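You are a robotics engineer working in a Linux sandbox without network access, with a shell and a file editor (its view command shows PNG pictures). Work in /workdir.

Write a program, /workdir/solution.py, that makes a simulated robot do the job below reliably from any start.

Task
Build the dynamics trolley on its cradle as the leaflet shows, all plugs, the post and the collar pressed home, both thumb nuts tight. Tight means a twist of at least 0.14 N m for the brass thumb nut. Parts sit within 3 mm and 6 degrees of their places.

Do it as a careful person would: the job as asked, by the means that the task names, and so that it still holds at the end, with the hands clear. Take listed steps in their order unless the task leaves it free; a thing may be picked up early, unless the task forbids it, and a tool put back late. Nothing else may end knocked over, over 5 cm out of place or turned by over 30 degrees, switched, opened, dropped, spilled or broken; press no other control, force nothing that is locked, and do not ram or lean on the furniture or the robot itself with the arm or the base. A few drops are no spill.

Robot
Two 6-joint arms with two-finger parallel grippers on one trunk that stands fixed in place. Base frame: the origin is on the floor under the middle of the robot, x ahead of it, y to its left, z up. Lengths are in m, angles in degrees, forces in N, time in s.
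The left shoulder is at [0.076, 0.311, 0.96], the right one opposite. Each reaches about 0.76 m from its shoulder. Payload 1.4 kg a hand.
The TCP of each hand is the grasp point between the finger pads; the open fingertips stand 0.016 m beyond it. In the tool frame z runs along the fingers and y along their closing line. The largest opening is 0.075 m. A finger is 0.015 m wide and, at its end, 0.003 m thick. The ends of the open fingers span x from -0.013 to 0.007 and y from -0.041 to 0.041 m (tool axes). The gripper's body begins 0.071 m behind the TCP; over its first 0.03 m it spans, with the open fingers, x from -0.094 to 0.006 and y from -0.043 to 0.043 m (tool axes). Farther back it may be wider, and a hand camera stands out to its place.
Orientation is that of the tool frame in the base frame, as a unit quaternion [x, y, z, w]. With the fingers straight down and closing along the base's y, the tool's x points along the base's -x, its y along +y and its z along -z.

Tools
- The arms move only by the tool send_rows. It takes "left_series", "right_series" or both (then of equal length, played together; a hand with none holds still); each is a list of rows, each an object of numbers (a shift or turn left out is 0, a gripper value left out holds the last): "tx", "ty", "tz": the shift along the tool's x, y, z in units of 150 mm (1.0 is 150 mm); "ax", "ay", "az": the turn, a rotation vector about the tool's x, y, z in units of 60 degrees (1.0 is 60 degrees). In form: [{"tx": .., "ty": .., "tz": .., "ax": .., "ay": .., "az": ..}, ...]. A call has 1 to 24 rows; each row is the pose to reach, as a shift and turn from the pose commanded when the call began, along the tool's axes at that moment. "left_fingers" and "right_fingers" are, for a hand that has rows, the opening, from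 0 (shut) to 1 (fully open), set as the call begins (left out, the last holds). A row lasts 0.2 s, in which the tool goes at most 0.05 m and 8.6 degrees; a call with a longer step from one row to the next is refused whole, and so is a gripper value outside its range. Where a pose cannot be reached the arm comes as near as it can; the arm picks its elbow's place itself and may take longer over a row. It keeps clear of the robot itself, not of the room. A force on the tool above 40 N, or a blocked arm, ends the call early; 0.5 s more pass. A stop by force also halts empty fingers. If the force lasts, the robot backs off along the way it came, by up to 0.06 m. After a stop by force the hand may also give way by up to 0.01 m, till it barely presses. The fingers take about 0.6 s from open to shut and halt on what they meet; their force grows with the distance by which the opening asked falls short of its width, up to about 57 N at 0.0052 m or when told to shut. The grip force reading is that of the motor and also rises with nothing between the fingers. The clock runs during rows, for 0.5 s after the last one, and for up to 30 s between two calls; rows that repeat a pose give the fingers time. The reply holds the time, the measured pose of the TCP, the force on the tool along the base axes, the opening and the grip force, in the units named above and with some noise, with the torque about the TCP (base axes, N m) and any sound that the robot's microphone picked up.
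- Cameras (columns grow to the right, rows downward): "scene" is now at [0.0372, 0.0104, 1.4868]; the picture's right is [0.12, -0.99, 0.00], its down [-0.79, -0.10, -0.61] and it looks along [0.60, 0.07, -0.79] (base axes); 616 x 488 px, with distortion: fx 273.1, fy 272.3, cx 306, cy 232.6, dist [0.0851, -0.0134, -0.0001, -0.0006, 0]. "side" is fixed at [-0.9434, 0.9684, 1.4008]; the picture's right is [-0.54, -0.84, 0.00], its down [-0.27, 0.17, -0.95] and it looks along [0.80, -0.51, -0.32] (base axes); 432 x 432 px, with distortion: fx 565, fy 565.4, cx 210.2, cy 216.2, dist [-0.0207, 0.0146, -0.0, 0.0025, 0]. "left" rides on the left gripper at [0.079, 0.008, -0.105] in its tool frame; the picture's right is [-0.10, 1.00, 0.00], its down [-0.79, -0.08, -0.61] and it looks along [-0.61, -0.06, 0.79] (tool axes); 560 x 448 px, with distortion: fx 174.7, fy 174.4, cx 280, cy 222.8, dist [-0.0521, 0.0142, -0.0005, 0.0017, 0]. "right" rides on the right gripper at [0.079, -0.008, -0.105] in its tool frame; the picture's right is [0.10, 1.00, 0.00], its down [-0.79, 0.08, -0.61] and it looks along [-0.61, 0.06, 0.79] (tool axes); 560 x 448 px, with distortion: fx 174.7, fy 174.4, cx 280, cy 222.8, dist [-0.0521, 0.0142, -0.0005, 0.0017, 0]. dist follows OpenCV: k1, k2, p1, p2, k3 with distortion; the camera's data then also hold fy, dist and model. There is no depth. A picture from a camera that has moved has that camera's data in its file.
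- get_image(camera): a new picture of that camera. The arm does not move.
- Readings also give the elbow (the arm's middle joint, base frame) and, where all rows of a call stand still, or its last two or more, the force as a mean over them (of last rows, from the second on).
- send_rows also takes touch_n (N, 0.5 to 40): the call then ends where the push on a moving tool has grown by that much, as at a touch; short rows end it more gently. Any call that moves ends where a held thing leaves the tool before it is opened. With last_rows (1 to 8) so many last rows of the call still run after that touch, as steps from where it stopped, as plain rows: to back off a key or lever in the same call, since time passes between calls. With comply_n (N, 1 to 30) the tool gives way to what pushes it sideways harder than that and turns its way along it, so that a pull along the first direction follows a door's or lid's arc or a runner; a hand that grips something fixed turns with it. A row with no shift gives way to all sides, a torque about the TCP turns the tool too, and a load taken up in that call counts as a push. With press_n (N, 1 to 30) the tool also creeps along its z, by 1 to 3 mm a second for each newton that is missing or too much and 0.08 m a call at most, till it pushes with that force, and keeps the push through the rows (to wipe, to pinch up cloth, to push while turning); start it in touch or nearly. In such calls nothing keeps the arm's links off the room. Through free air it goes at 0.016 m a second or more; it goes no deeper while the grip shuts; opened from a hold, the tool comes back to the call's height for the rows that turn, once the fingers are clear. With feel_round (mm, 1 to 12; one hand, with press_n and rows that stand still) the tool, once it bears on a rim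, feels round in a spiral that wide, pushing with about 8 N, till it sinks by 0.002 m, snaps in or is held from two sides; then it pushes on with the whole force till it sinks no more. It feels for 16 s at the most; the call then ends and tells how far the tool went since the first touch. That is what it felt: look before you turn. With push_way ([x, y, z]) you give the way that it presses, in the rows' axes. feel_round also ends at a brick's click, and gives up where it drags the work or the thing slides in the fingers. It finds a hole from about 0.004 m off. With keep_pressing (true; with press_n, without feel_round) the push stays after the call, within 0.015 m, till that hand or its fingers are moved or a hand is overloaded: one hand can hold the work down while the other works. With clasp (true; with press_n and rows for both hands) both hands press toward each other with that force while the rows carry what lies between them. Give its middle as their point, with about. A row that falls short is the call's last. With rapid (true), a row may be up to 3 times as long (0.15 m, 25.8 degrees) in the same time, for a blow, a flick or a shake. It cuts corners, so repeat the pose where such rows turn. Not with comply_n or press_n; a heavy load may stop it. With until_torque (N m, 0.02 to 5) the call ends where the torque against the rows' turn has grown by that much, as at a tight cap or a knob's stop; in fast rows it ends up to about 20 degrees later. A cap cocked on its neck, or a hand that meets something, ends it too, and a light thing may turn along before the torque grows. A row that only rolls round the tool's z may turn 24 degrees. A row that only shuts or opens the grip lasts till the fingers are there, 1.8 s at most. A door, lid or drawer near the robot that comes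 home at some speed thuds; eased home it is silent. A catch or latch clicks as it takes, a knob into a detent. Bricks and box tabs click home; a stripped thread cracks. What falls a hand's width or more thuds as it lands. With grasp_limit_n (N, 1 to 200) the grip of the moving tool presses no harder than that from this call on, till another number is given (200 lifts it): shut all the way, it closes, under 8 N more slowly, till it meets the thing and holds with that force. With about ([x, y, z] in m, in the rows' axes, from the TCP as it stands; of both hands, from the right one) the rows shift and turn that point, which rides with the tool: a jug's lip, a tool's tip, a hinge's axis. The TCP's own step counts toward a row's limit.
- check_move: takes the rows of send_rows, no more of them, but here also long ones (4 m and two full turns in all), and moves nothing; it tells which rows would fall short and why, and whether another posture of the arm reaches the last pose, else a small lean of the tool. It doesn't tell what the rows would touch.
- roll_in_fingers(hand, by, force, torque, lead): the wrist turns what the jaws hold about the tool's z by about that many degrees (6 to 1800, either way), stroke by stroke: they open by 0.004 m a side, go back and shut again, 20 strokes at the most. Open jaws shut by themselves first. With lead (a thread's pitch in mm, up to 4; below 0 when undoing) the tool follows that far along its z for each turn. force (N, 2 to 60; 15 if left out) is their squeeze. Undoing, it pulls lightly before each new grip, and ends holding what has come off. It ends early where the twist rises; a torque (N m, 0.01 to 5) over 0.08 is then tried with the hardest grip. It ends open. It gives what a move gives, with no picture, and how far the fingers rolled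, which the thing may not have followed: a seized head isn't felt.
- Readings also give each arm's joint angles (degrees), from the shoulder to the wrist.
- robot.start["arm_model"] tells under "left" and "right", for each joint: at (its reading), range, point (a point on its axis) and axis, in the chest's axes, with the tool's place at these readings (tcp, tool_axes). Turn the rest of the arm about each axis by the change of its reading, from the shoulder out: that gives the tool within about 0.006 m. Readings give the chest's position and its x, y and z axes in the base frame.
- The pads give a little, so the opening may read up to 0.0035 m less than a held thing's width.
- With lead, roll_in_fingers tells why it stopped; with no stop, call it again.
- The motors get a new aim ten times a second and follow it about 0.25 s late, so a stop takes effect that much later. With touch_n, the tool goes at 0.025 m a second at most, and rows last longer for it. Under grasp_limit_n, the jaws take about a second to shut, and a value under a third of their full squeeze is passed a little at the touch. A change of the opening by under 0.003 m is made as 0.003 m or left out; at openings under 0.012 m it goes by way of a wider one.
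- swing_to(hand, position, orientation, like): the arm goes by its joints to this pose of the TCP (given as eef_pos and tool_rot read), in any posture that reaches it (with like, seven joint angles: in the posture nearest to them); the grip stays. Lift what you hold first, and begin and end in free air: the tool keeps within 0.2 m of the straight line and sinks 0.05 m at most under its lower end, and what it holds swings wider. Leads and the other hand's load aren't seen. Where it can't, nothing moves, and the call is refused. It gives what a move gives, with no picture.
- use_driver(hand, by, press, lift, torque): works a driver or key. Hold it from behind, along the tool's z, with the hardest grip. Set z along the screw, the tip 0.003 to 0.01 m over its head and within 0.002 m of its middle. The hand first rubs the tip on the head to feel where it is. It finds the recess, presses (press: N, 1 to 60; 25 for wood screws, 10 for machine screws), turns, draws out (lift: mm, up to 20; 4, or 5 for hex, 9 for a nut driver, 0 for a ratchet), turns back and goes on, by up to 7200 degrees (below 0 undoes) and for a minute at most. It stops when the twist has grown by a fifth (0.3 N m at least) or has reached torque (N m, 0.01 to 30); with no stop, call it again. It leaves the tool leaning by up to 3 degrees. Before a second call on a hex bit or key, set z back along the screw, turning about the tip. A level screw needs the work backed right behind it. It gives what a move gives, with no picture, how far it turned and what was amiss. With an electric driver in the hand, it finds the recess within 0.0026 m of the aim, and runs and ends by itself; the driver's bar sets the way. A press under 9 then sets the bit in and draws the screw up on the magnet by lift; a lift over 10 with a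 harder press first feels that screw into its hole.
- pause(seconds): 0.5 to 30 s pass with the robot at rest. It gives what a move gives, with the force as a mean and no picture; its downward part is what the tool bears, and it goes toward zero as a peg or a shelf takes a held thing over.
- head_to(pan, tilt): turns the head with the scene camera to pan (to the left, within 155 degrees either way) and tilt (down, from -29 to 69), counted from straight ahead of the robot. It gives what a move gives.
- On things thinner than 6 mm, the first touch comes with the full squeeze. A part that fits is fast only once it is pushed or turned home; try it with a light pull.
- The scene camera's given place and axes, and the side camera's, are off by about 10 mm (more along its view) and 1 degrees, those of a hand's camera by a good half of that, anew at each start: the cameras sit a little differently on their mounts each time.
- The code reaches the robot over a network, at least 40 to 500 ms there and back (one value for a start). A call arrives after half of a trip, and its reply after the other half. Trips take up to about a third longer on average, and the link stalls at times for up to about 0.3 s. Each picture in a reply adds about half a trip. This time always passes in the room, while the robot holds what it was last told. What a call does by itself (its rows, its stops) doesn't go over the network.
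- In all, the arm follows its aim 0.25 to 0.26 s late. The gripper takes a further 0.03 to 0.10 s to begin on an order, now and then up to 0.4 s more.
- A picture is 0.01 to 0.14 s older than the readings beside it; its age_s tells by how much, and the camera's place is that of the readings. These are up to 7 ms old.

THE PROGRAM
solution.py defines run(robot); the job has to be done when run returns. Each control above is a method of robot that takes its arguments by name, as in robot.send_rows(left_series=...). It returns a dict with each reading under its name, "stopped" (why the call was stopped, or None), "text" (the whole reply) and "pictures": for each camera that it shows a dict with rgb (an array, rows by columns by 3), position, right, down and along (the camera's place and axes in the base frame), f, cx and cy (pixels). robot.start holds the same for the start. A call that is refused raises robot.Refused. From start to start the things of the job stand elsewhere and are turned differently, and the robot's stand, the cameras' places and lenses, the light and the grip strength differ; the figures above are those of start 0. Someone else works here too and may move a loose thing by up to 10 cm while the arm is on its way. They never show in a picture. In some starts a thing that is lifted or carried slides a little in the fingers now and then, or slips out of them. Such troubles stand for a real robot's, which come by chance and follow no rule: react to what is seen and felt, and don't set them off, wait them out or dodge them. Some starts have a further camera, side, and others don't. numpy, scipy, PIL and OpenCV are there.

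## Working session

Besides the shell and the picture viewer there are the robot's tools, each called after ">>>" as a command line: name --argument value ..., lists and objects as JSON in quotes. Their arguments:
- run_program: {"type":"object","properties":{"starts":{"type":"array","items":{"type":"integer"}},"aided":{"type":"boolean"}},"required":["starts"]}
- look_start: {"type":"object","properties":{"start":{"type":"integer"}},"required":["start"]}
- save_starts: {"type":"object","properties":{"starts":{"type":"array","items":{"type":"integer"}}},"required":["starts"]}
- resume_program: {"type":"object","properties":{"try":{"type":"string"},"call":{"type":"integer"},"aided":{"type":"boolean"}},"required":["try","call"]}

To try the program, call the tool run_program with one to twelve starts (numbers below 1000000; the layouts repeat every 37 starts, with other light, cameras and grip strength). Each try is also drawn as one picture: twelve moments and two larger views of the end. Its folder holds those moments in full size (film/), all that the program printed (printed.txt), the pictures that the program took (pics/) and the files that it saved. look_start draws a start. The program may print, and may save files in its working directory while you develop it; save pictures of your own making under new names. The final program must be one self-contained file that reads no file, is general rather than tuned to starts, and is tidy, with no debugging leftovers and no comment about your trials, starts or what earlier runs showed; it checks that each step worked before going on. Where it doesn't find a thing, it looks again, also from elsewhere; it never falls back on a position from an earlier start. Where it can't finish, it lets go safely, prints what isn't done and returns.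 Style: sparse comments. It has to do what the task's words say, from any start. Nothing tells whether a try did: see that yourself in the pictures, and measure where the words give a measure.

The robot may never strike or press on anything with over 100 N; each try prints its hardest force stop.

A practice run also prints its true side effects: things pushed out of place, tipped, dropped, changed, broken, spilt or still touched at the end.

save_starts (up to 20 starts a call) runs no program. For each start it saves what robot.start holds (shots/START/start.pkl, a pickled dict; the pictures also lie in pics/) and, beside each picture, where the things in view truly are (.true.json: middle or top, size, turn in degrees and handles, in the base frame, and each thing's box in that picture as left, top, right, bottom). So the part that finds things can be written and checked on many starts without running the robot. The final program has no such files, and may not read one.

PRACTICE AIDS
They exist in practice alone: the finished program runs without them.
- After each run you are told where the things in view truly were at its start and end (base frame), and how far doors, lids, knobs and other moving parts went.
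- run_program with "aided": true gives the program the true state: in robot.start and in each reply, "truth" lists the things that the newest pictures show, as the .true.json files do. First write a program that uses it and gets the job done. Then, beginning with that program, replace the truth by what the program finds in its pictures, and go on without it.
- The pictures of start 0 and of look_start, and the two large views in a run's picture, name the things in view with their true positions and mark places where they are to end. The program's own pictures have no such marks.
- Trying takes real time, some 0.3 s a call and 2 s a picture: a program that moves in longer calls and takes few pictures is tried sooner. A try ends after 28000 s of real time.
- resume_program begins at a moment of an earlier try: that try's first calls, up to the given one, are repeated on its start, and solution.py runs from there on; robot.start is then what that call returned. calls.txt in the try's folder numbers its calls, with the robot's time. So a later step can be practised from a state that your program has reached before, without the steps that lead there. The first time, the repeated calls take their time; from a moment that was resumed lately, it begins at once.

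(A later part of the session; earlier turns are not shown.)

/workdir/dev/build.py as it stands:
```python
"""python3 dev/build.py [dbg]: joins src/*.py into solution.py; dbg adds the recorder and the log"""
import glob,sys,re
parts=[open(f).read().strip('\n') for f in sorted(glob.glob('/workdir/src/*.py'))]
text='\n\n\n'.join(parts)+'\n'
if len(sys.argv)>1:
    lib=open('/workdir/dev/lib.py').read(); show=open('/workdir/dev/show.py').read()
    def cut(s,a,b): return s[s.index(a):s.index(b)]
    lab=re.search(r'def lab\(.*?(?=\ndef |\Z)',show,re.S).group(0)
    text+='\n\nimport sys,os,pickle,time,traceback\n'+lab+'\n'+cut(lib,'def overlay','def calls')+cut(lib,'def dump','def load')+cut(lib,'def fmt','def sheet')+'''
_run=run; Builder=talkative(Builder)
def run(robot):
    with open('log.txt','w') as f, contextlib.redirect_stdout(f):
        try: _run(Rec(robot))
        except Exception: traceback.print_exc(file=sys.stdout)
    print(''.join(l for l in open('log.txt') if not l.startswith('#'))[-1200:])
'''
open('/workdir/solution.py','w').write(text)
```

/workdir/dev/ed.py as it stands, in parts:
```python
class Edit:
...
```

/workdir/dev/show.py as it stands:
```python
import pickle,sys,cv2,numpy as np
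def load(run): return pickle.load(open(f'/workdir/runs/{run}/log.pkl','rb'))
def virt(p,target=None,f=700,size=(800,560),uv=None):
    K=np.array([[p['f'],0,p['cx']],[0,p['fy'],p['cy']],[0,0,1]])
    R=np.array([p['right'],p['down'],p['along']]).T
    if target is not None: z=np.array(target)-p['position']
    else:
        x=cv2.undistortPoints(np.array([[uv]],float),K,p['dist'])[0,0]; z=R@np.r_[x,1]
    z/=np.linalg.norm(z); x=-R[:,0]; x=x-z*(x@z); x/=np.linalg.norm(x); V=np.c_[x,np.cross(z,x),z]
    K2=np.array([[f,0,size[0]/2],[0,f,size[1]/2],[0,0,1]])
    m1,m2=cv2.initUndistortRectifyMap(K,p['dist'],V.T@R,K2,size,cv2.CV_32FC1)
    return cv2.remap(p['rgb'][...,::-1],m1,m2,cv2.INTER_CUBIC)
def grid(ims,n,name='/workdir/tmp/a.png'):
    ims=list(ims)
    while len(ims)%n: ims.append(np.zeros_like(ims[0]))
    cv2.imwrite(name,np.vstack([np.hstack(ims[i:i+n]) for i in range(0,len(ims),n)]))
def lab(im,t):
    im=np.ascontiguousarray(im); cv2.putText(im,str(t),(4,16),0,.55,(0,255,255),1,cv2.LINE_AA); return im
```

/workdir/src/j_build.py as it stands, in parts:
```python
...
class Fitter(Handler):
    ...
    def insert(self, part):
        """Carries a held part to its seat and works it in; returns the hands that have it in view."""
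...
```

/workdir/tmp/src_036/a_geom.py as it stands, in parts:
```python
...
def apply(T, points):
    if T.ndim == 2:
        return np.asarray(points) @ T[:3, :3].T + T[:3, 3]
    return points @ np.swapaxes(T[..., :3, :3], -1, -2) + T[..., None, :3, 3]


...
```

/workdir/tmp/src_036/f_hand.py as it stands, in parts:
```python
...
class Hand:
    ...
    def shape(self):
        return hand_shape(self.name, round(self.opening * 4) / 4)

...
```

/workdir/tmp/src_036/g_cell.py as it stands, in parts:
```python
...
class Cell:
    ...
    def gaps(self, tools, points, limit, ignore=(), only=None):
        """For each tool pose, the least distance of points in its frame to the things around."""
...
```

```bash
cd /workdir && cat src/a_geom.py | sed -n 1,217p; cat src/c_view.py
```

```text
"""Builds the dynamics trolley. Lengths are in mm, poses are 4 x 4 matrices."""
import bisect
import collections
import contextlib
import functools
import heapq
import itertools

import cv2
import numpy as np
from scipy.optimize import least_squares
from scipy.spatial import ConvexHull
from scipy.spatial.transform import Rotation

EX, EY, EZ = np.eye(3)
HANDS = ('left', 'right')


def at(x=0.0, y=0.0, z=0.0):
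    T = np.eye(4)
    T[:3, 3] = x, y, z
    return T


def step(d):
    """The pose for a shift d[:3] and a rotation vector d[3:]."""
    T = at(*d[:3])
    T[:3, :3] = cv2.Rodrigues(np.array(d[3:], float))[0]
    return T


def rotvec(R):
    w = np.array([R[2, 1] - R[1, 2], R[0, 2] - R[2, 0], R[1, 0] - R[0, 1]]) / 2
    s, c = np.linalg.norm(w), (R[0, 0] + R[1, 1] + R[2, 2] - 1) / 2
    if s > 1e-6:
        return w * np.arctan2(s, c) / s
    return w if c > 0 else Rotation.from_matrix(R[:3, :3]).as_rotvec()


def unstep(T):
    return np.r_[T[:3, 3], rotvec(T)]


def turn(axis, degrees):
    return step(np.r_[0, 0, 0, np.asarray(axis) * np.radians(degrees)])


def inv(T):
    out = T.copy()
    out[..., :3, :3] = np.swapaxes(T[..., :3, :3], -1, -2)
    out[..., :3, 3:] = -out[..., :3, :3] @ T[..., :3, 3:]
    return out


def apply(T, points):
    if T.ndim == 2:
        return np.asarray(points) @ T[:3, :3].T + T[:3, 3]
    return points @ np.swapaxes(T[..., :3, :3], -1, -2) + T[..., None, :3, 3]


def blend(A, B, share):
    return A @ step(unstep(inv(A) @ B) * share)


def angle(A, B):
    return np.degrees(np.linalg.norm(rotvec(A[:3, :3].T @ B[:3, :3])))


def norm(v):
    return np.linalg.norm(v, axis=-1)


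def unit(v):
    return v / np.maximum(norm(v)[..., None], 1e-12)


def bell(x):
    return np.exp(-0.5 * x * x)


def skew(v):
    return np.array([[0, -v[2], v[1]], [v[2], 0, -v[0]], [-v[1], v[0], 0]])


def twist_map(T):
    """Maps a small step in the frame T to a twist about the world's origin."""
    R = T[:3, :3]
    return np.block([[R, skew(T[:3, 3]) @ R], [np.zeros((3, 3)), R]])


class Solid:
    """A convex piece of one colour. Colour None hides what lies behind it.

    A shiny piece mirrors its surroundings; shade tells by how much light and shadow may change its tone."""

    def __init__(self, corners, colour, drawn=True, hard=True, shiny=False, shade=0.0):
        self.corners = np.array(corners, float)
        self.colour, self.shiny, self.shade = colour, shiny, shade
        self.drawn = drawn and colour is not None
        self.hard = hard
        self.hull = ConvexHull(self.corners)
        eq = self.hull.equations
        self.planes = eq[np.unique(eq.round(5) + 0.0, axis=0, return_index=True)[1]]

    def edges(self):
        """Corner pairs with the normals of the two faces that meet there."""
        hull = self.hull
        for a, (simplex, others) in enumerate(zip(hull.simplices, hull.neighbors)):
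            for k, b in enumerate(others):
                n, m = hull.equations[a, :3], hull.equations[b, :3]
                if a < b and n @ m < 0.9999:
                    yield simplex[k - 1], simplex[k - 2], n, m


def box(x, y, z, colour, **kw):
    """Each extent is a pair of bounds or a half width."""
    spans = [(-s, s) if np.isscalar(s) else s for s in (x, y, z)]
    return Solid(list(itertools.product(*spans)), colour, **kw)


def rod(axis, centre, span, radius, colour, tip=None, **kw):
    """A cylinder or cone along axis 0, 1 or 2; centre gives the two other coordinates."""
    a = np.linspace(0, 2 * np.pi, 32 if radius > 8 else 20, endpoint=False)
    ring = np.c_[np.cos(a), np.sin(a)]
    ends = zip(span, (radius, radius if tip is None else tip))
    return Solid(np.vstack([np.insert(ring * r + centre, axis, h, 1) for h, r in ends]), colour, **kw)


def hole(x, y, z, radius, colour):
    return rod(2, (x, y), (z - 0.1, z + 0.05), radius, colour, hard=False)


class Shape:
    def __init__(self, *solids):
        self.solids = solids
        self.corners = np.vstack([s.corners for s in solids])
        self.low = np.array([s.corners.min(0) for s in solids])
        self.high = np.array([s.corners.max(0) for s in solids])
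        self.centres = (self.low + self.high) / 2
        self.radii = norm(self.high - self.low) / 2
        self.centre = (self.low.min(0) + self.high.max(0)) / 2
        self.radius = norm(self.corners - self.centre).max()
        self.colours = np.array([s.colour or (-1, -1, -1) for s in solids], float)
        self.finish = np.array([(s.shiny, s.shade) for s in solids])
        rows, first = [], 0
        for k, s in enumerate(solids):
            for i, j, n, m in s.edges() if s.drawn else ():
                length = norm(s.corners[j] - s.corners[i])
                count = int(length / 0.9) + 1
                t = (np.arange(count) + 0.5) / count
                rows.append(np.c_[t, np.tile(np.r_[first + i, first + j, k, length / count, n, m], (count, 1))])
            first += len(s.corners)
        rows = np.vstack(rows) if rows else np.zeros((0, 11))
        self.share, self.ends, self.owner = rows[:, :1], rows[:, 1:3].astype(int), rows[:, 3].astype(int)
        self.length, self.faces = rows[:, 4], rows[:, 5:].reshape(-1, 2, 3)
        a, b = self.corners[self.ends.T]
        self.points, self.tangents = a + (b - a) * self.share, unit(b - a)
        self._skins = {}

    def skin(self, spacing):
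        """Points on the surface, for clearance checks."""
        if spacing not in self._skins:
            hard = [s for s in self.solids if s.hard]
            points = [s.corners for s in hard]
            for tri in np.vstack([s.corners[s.hull.simplices] for s in hard]):
                n = int(norm(tri - np.roll(tri, 1, 0)).max() / spacing) + 1
                points.append(np.array([(i, j, n - i - j) for i in range(n + 1) for j in range(n + 1 - i)]) / n @ tri)
            points = np.vstack(points)
            self._skins[spacing] = points[np.unique(np.round(points / spacing) + 0.0, axis=0, return_index=True)[1]]
        return self._skins[spacing]

    def distance(self, points, limit):
        """Lower bounds of the points' distances to the shape, at most limit; negative inside."""
        out = np.full(points.shape[:-1], float(limit))
        near = ((points > self.low.min(0) - limit) & (points < self.high.max(0) + limit)).all(-1)
        if near.any():
            points, best = points[near], out[near]
            for k in np.flatnonzero((self.low - limit < points.max(0)).all(1) & (self.high + limit > points.min(0)).all(1)):
                solid = self.solids[k]
                gap = np.maximum(self.low[k] - points, points - self.high[k])
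                close = np.flatnonzero(np.maximum(np.maximum(gap[:, 0], gap[:, 1]), gap[:, 2]) < best)
                if solid.hard and len(close):
                    inner = (solid.planes[:, :3] @ points[close].T + solid.planes[:, 3:]).max(0)
                    inner = np.where(inner > 0, np.maximum(inner, norm(np.maximum(gap[close], 0))), inner)
                    best[close] = np.minimum(best[close], inner)
            out[near] = best
        return out


def cast(origin, rays, bodies):
    """For each ray the first hit among (shape, pose) pairs: body, solid and colour, as lit from above."""
    depth = np.full(len(rays), np.inf)
    body, solid = np.full((2, len(rays)), -1)
    colour = np.full((len(rays), 3), -1.0)
    for b, (shape, T) in enumerate(bodies):
        o = (origin - T[:3, 3]) @ T[:3, :3]
        c = shape.centre - o
        chosen = np.arange(len(rays))
        if c @ c > shape.radius ** 2:
            chosen = np.flatnonzero(rays @ (T[:3, :3] @ c) > np.sqrt(c @ c - shape.radius ** 2))
            if not len(chosen):
                continue
        d = rays[chosen] @ T[:3, :3]
        c = shape.centres - o
        reach = (c * c).sum(1) - shape.radii ** 2
        near = c @ d.T > np.where(reach > 0, np.sqrt(np.abs(reach)), -np.inf)[:, None]
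        for k in np.flatnonzero(near.any(1)):
            planes = shape.solids[k].planes
            rate = planes[:, :3] @ d[near[k]].T
            t = -(planes[:, :3] @ o + planes[:, 3])[:, None] / np.where(rate == 0, 1e-12, rate)
            entries = np.where(rate < 0, t, -np.inf)
            enter = entries.max(0)
            i = chosen[near[k]]
            hit = (enter > 0) & (enter < np.where(rate < 0, np.inf, t).min(0)) & (enter < depth[i])
            i, light = i[hit], 0.79 + 0.28 * (planes[entries[:, hit].argmax(0), :3] @ T[2, :3])
            depth[i], body[i], solid[i], colour[i] = enter[hit], b, k, shape.colours[k] * light[:, None]
    return body, solid, colour
def tone(rgb):
    """Log brightness and two log colour ratios; their differences ignore exposure and tint."""
    log = np.log(rgb + np.float32(14))
    return log @ np.array([[0.2, 0.9, -0.45], [0.25, -0.9, -0.45], [0.1, 0, 0.9]], np.float32)


def likeness(tones, colour):
    return np.exp(-0.5 * (((tones - tone(np.array(colour))) / (0.25, 0.16, 0.22)) ** 2).sum(-1))


def lookup(image, uv):
    flat = np.asarray(uv, np.float32).reshape(-1, 2)
    padded = np.zeros((len(flat) // 512 * 512 + 512, 2), np.float32)
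    padded[:len(flat)] = flat
    out = cv2.remap(image, padded.reshape(-1, 512, 2), None, cv2.INTER_LINEAR, borderMode=cv2.BORDER_REPLICATE)
    return out.reshape(len(padded), -1)[:len(flat)].reshape(uv.shape[:-1] + (-1,))


class Picture:
    def __init__(self, data):
        self.rgb = np.asarray(data['rgb'], np.float32)
        self.f = np.array([data['f'], data.get('fy', data['f'])])
        self.middle = np.array([data['cx'], data['cy']])
        self.dist = np.array(data.get('dist', np.zeros(5)), float)
        self.size = np.array(self.rgb.shape[1::-1])
        self.stated = at(*np.array(data['position']) * 1000)
        self.stated[:3, :3] = Rotation.from_matrix(np.c_[data['right'], data['down'], data['along']]).as_matrix()
        self._tones = {}

    def tones(self, blur):
        if blur not in self._tones:
            self._tones[blur] = tone(cv2.GaussianBlur(self.rgb, (0, 0), blur))
        return self._tones[blur]

    def project(self, points):
        """Pixels of points in the camera's frame."""
        z = np.maximum(points[..., 2], 1e-3)
        x, y = np.clip(points[..., 0] / z, -3, 3), np.clip(points[..., 1] / z, -3, 3)
        k1, k2, p1, p2, k3 = self.dist
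        r2 = x * x + y * y
        s = np.minimum(r2, 5.0 if self.f[0] < 200 else 2.6)
        gain = 1 + s * (k1 + s * (k2 + s * k3))
        u = x * gain + 2 * p1 * x * y + p2 * (r2 + 2 * x * x)
        v = y * gain + 2 * p2 * x * y + p1 * (r2 + 2 * y * y)
        return np.stack([u, v], -1) * self.f + self.middle

    def rays(self, uv):
        K = np.array([[self.f[0], 0, self.middle[0]], [0, self.f[1], self.middle[1]], [0, 0, 1]])
        xy = cv2.undistortPoints(np.asarray(uv, float).reshape(-1, 1, 2), K, self.dist)[:, 0]
        return unit(np.c_[xy, np.ones(len(xy))])

    def slopes(self, camera, points):
        """Pixels of world points, and their change with a shift of the points."""
        local = apply(inv(camera), points)
        uv = self.project(local)
        return uv, np.stack([self.project(local + 0.01 * e) - uv for e in camera[:3, :3]], -1) * 100

    def inside(self, uv, margin=3):
        return ((uv > margin) & (uv < self.size - 1 - margin)).all(-1)


class Outline:
    """The visible colour edges of some of the bodies, as a camera should show them."""

    def __init__(self, picture, camera, bodies, wanted, spacing=2.0, width=1.6):
        eye, back = camera[:3, 3], inv(camera)
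        parts = []
        for b in wanted:
            shape, T = bodies[b]
            sight = shape.points - apply(inv(T), eye)
            facing = np.einsum('nkj,nj->nk', shape.faces, sight) < 0
            k = np.flatnonzero(np.where(shape.finish[shape.owner, 1] > 0, facing.any(1), facing[:, 0] != facing[:, 1]))
            local = apply(back @ T, shape.points[k])
            seen = (local[:, 2] > 15) & picture.inside(picture.project(local))
            k, local = k[seen], local[seen]
            ahead = picture.project(local + 0.01 * shape.tangents[k] @ (back @ T)[:3, :3].T)
            run = np.cumsum(norm(ahead - picture.project(local)) * 100 * shape.length[k]) / spacing
            k = k[np.diff(np.floor(run), prepend=0) > 0]
            out = unit(np.cross(shape.tangents[k], sight[k]))
            out *= np.sign((out * shape.faces[k].sum(1)).sum(1))[:, None]
            R = T[:3, :3].T
            parts.append((np.full(len(k), b), shape.owner[k], *shape.finish[shape.owner[k]].T,
                          apply(T, shape.points[k]), shape.tangents[k] @ R, out @ R))
        body, owner, shiny, shade, points, tangents, out = map(np.concatenate, zip(*parts))
        uv, slope = picture.slopes(camera, points)
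        along = unit(np.einsum('nij,nj->ni', slope, tangents))
        normal = np.c_[-along[:, 1], along[:, 0]]
        rate = np.einsum('ni,nij,nj->n', normal, slope, out)
        normal *= np.sign(rate)[:, None]
        offsets = np.array([-width, -0.4, 0.4, width])[:, None, None] / np.maximum(np.abs(rate), 0.05)[:, None]
        hit, solid, colour = cast(eye, unit(points + offsets * out - eye).reshape(-1, 3), bodies)
        hit, solid, colour = hit.reshape(4, -1), solid.reshape(4, -1), colour.reshape(4, -1, 3)
        inner, outer = 0.4 * colour[0] + 0.6 * colour[1], 0.6 * colour[2] + 0.4 * colour[3]
        keep = (hit[1] == body) & (solid[1] == owner) & (colour[:, :, 0] >= 0).all(0)
        # At its rim a shiny piece shows what lies behind it, dimmed.
        mirrors = shiny > 0
        inner[mirrors] = 0.78 * outer[mirrors]
        keep &= np.where(mirrors, outer.mean(1) > 90, norm(tone(np.abs(colour[2])) - tone(np.abs(colour[1]))) + shade > 0.17)
        self.picture = picture
        self.body, self.points, self.shade = body[keep], points[keep], shade[keep].astype(np.float32)
        self.uv, self.slope, self.normal = uv[keep], slope[keep], normal[keep]
        self.inner, self.outer = inner[keep], outer[keep]
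        self.contrast = tone(self.outer.astype(np.float32)) - tone(self.inner.astype(np.float32))

    def motion(self):
        """How each edge point's pixel follows a twist of its body about the world's origin."""
        return np.concatenate([self.slope, np.cross(self.points[:, None], self.slope)], 2)

    def contrasts(self, uv, blur, reach, pick=slice(None)):
        """The contrasts that the picture has at uv, and the nearest ones that the edges could have."""
        tones, shift = self.picture.tones(blur), self.normal[pick] * reach
        found = lookup(tones, uv + shift) - lookup(tones, uv - shift)
        wanted = np.broadcast_to(self.contrast[pick], found.shape).copy()
        wanted[..., 0] += np.clip(found[..., 0] - wanted[..., 0], -self.shade[pick], self.shade[pick])
        return found, wanted

    def match(self, uv=None, blur=0.7, reach=1.5, pick=slice(None)):
        """Per edge point, from 1 where the picture has the expected contrast down to -1."""
        found, wanted = self.contrasts(self.uv[pick] if uv is None else uv, blur, reach, pick)
        squares = np.einsum('...i,...i->...', found, found) + np.einsum('...i,...i->...', wanted, wanted)
        return 2 * np.einsum('...i,...i->...', found, wanted) / (squares + 0.004 + 0.04 * self.shade[pick])

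    def measure(self, uv, reach):
        """How far each edge lies from uv along its normal, in pixels, and a weight for that."""
        s = np.arange(-reach - 1.0, reach + 1.01, 0.5)
        side = np.c_[self.normal[:, 1], -self.normal[:, 0]][:, None] * 0.7
        line = uv[:, None] + s[:, None] * self.normal[:, None]
        rgb = sum(lookup(self.picture.rgb, line + k * side) for k in (-1, 0, 1)) / 3
        darker = self.contrasts(uv, 0.7, reach + 0.5)[1][:, :1] - self.contrast[:, :1]
        inner = (self.inner + 14) * np.exp(-darker / 0.55) - 14
        change, grey = self.outer - inner, unit(self.outer + inner)
        way = change - 0.6 * grey * (change * grey).sum(1, keepdims=True)
        profile = np.einsum('nsc,nc->ns', rgb, way / ((way * change).sum(1, keepdims=True) + 1))
        rise = profile[:, 2:] - profile[:, :-2]
        mid = rise[:, 1:-1]
        peak = (mid >= rise[:, :-2]) & (mid >= rise[:, 2:])
        k = np.argmax(peak * np.minimum(mid, 0.6) * np.exp(-0.5 * (s[2:-2] / reach) ** 2), 1)
        n = np.arange(len(k))
        a, b, c = rise[n, k], rise[n, k + 1], rise[n, k + 2]
        offset = s[k + 2] + 0.25 * np.clip((a - c) / np.minimum(a - 2 * b + c, -1e-6), -1, 1)
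        weight = peak[n, k] * np.clip(b / 0.2, 0, 1) * np.clip(b * norm(change) / 14, 0, 1)
        return offset, weight * np.clip(self.match(uv + offset[:, None] * self.normal) * 2, 0, 1)
```

```bash
cd /workdir && grep -n "only" src/*.py | head; cp -r tmp/src_036 tmp/src_mem; cat > tmp/e52.py <<'E'
import sys; sys.path.insert(0,'/workdir/dev')
from ed import Edit
for f in ('src/g_cell.py','tmp/src_mem/g_cell.py'):
    g=Edit(f)
    g('def gaps(self, tools, points, limit, ignore=(), only=None):','def gaps(self, tools, points, limit, ignore=()):')
    g('''        world = apply(tools, points)
        best = np.full(world''','''        if len(tools) > 500:
            points = np.broadcast_to(points, (len(tools), *points.shape[-2:]))
            return np.concatenate([self.gaps(tools[k:k + 500], points[k:k + 500], limit, ignore) for k in range(0, len(tools), 500)])
        world = apply(tools, points)
        best = np.full(world''')
    g('for body in self.things + [self.table, self.room] if only is None else only:','for body in self.things + [self.table, self.room]:')
E
python3 tmp/e52.py; cd tmp; (SRC=/workdir/tmp/src_mem OMP_NUM_THREADS=1 timeout 550 python3 mem.py 036_start148 3000 > m1.txt 2>&1 & SRC=/workdir/tmp/src_mem OMP_NUM_THREADS=1 timeout 550 python3 mem.py 036_start159 3000 > m2.txt 2>&1; wait); tail -n 12 m1.txt m2.txt
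```

```text
src/g_cell.py:41:    def gaps(self, tools, points, limit, ignore=(), only=None):
src/g_cell.py:46:        for body in self.things + [self.table, self.room] if only is None else only:
src/g_cell.py:58:    def arms_gap(self, hand, q, other_q, limit, links_only=False):
src/g_cell.py:66:        if not links_only and norm(T[:3, 3] - U[:3, 3]) < 480:
src/i_plan.py:199:            if room[k] > 10 and free >= 25 and self.arms_gap(giver.hand, *joints, 30, links_only=True) >= 20:
src/k_turn.py:5:    # The twist is taken well over the 0.14 N m that are asked, since the joints feel it only roughly.
==> m1.txt <==
6 Picture project 167 166
6 Picture tones 180 186
6 Outline contrasts 193 208
6 Outline contrasts 197 213
17 Shape distance 200 219
17 Shape distance 221 229
17 Shape distance 225 244
17 Stand __init__ 252 251
70 Shape distance 262 262
Fitting the ballast, attempt 1: the left arm stopped: stopped in row 6 (left hand): the held thing left the tool; the commanded pose is now the measured one.
Fitting the nut, attempt 1: the nut does not go in.
end 1761 261 262 168.793657877

==> m2.txt <==
2 Shape skin 125 128
2 Shape distance 133 133
6 Picture project 145 147
6 Finder top_view 151 154
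6 Picture project 163 163
6 Picture tones 179 182
6 Outline contrasts 189 207
6 Outline contrasts 200 213
18 Shape distance 195 224
18 Shape distance 219 243
52 Shape distance 267 267
end 1376 251 267 165.024255031
```

```bash
cd /workdir && diff -r tmp/src_036 src | grep -c '^[<>]'; cd tmp; (OMP_NUM_THREADS=1 timeout 560 python3 all.py 0 0 3 2 7 21 > a1.txt 2>&1 & OMP_NUM_THREADS=1 timeout 560 python3 all.py 0 17 9 1 34 12 > a2.txt 2>&1; wait); cat a1.txt a2.txt
```

```text
110
0 [540 100] whee:10L25 120mm118d | whee:0L0 177mm91d | ball:20Lx20 181mm67d | keep:40Lx50 120mm75d | keep:10LxRyLy40 120mm76d | tow :50RyLy40 112mm76d | buff:20Ry20 143mm70d | deck:20Lx20 222mm51d | nut:10L10 131mm91d l11@20 | nut:40R40 149mm93d l9@40 | post:40R40 131mm95d | bras:30L30 136mm73d | bras:40R40 113mm110d | red :40R40 115mm108d | clip:50Lx50 152mm69d | coll:40R40 118mm105d | card:15RyLy20 156mm89d face0.99 64
3 [490 100] whee:5L10 172mm89d | whee:0L0 216mm92d | ball:10Lx10 185mm39d | keep:20LxRy30 114mm115d | keep:0LzRyLy0 177mm95d | tow :60Ly60 114mm137d | buff:20Ry20 170mm115d | deck:0Ly0 221mm106d | nut:20L20 269mm91d l11@0 | nut:30R30 123mm102d l11@20 | post:40R40 124mm85d | bras:30L30 98mm89d | bras:40R40 113mm112d | red :40R40 115mm111d | clip:50Lx50 149mm70d | coll:40R40 111mm112d | card:15RyLy30 156mm119d face0.86 54
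2 [590  50] whee:10L50 119mm100d | whee:5L10 184mm65d(4s) | ball:40Lx40 153mm57d | keep:50Lx50 151mm70d | keep:30Lx30 184mm61d | tow :10RxLxRxLx20 144mm64d | buff:30Rx30 171mm52d | deck:50Lx50 190mm74d | nut:30L30 131mm50d l8@40 | nut:40R40 127mm63d r7@50 | post:50R50 127mm94d | bras:50L50 136mm68d | bras:50R50 113mm80d | red :50R50 136mm83d | clip:50RxLx60 148mm50d | coll:50R50 126mm97d | card:30RyLy70 157mm94d face1.00 56
7 [440  50] whee:5L10 145mm105d | whee:0L0 177mm101d | ball:10Lx10 181mm70d | keep:0LxRy0 216mm98d | keep:50RzLy20 172mm104d | tow :40Ry40 128mm140d | buff:0Ry0 208mm97d | deck:0Ly0 260mm93d | nut:30R30 127mm110d l11@0 | nut:0R0 149mm96d r11@10 | post:20R20 150mm69d | bras:20R20 113mm115d | bras:20R20 113mm113d | red :20R20 151mm86d | clip:40Ry40 119mm116d | coll:20R20 118mm104d | card:40Ry40 127mm101d face0.80 43
21 [590 -50] whee:0LR15 158mm75d | whee:0L45 151mm108d | ball:50Lx50 153mm49d | keep:60Ry60 126mm95d | keep:0LzRx50 126mm71d | tow :50Rx50 128mm67d | buff:30Rx30 214mm80d | deck:50Lx50 190mm67d | nut:40R40 131mm87d l7@50 | nut:30R30 131mm51d r8@40 | post:40R40 131mm73d | bras:40R40 136mm87d | bras:40R40 127mm107d | red :40R40 126mm106d | clip:50Rx50 127mm70d | coll:40R40 126mm104d | card:30RyLy60 156mm86d face0.99 46
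17 [540 100] whee:10L25 151mm116d | whee:0L0 177mm91d | ball:20Lx20 181mm67d | keep:20Ly20 126mm78d | keep:0Ly0 151mm78d | tow :50RyLy40 113mm74d | buff:20Ry20 143mm70d | deck:30Lx30 151mm70d | nut:20L20 149mm70d l11@20 | nut:40R40 149mm93d l9@40 | post:40R40 131mm95d | bras:30L30 136mm73d | bras:40R40 113mm92d | red :40R40 136mm98d | clip:50Lx50 181mm67d | coll:40R40 118mm105d | card:15RyLy40 156mm90d face0.99 61
9 [590   0] whee:42L42 151mm68d | whee:10L25 132mm83d | ball:40Lx40 153mm53d | keep:60Lx60 119mm68d | keep:50RxLx30 151mm45d | tow :20RxLxRxLx30 171mm55d | buff:30Rx30 170mm55d | deck:40Lx40 176mm64d | nut:50R50 127mm95d l8@50 | nut:30R30 189mm73d r8@50 | post:40R40 127mm96d | bras:40R40 136mm83d | bras:40R40 113mm84d | red :40R40 126mm102d | clip:60Rx60 127mm66d | coll:40R40 126mm100d | card:30RyLy70 156mm92d face1.00 45
1 [440 -50] whee:0L30 151mm112d | whee:0L0 177mm97d | ball:20Lx20 224mm58d | keep:40Ly40 119mm107d | keep:10LzRy20 177mm101d | tow :20Ry20 127mm114d | buff:0Ry0 213mm48d | deck:20Ly20 222mm126d | nut:0R0 127mm106d r11@10 | nut:0R0 149mm74d r11@0 | post:10R10 127mm86d | bras:0R0 136mm116d | bras:10R10 126mm100d | red :10R10 151mm94d | clip:20Rx20 127mm78d | coll:0R0 143mm103d | card:20Ry20 127mm87d face0.85 43
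34 [540 100] whee:5L25 151mm116d | whee:0L0 177mm91d | ball:20Lx20 181mm67d | keep:20Ly20 126mm78d | keep:0LzRyLy0 132mm92d | tow :50RyLy40 113mm74d | buff:20Ry20 143mm70d | deck:30Lx30 144mm68d | nut:20L20 123mm68d l11@20 | nut:40R40 149mm93d l9@40 | post:40R40 131mm95d | bras:30L30 136mm73d | bras:40R40 113mm110d | red :40R40 115mm108d | clip:50Lx50 181mm67d | coll:40R40 118mm105d | card:15RyLy40 156mm91d face0.99 55
12 [490  50] whee:5L20 139mm98d | whee:0L0 267mm94d | ball:20Lx20 181mm70d | keep:30Ly30 114mm98d | keep:30Lx60 119mm71d | tow :50Ry50 125mm125d | buff:10Ry10 166mm91d | deck:10Ly10 221mm110d | nut:30R30 123mm99d l11@10 | nut:20R20 149mm76d r10@30 | post:30R30 124mm85d | bras:30R30 113mm116d | bras:30R30 113mm114d | red :30R30 115mm111d | clip:50Ry50 123mm89d | coll:30R30 118mm107d | card:50Ry50 127mm87d face0.88 47
```

```bash
cd /workdir && df -h . | tail -1; du -sh runs/036_start148 runs; python3 dev/build.py dbg && cp -r src tmp/src_037 && python3 -c "import solution" && rm -rf __pycache__; (for i in $(seq 1 400); do free -m | awk 'NR==2{print $3,$7}'; sleep 30; done > tmp/mem037.txt 2>&1 &) ; echo ok
```

```text
/dev/vda        252G   26G   57G  31% /
434M	runs/036_start148
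21G	runs
ok
```

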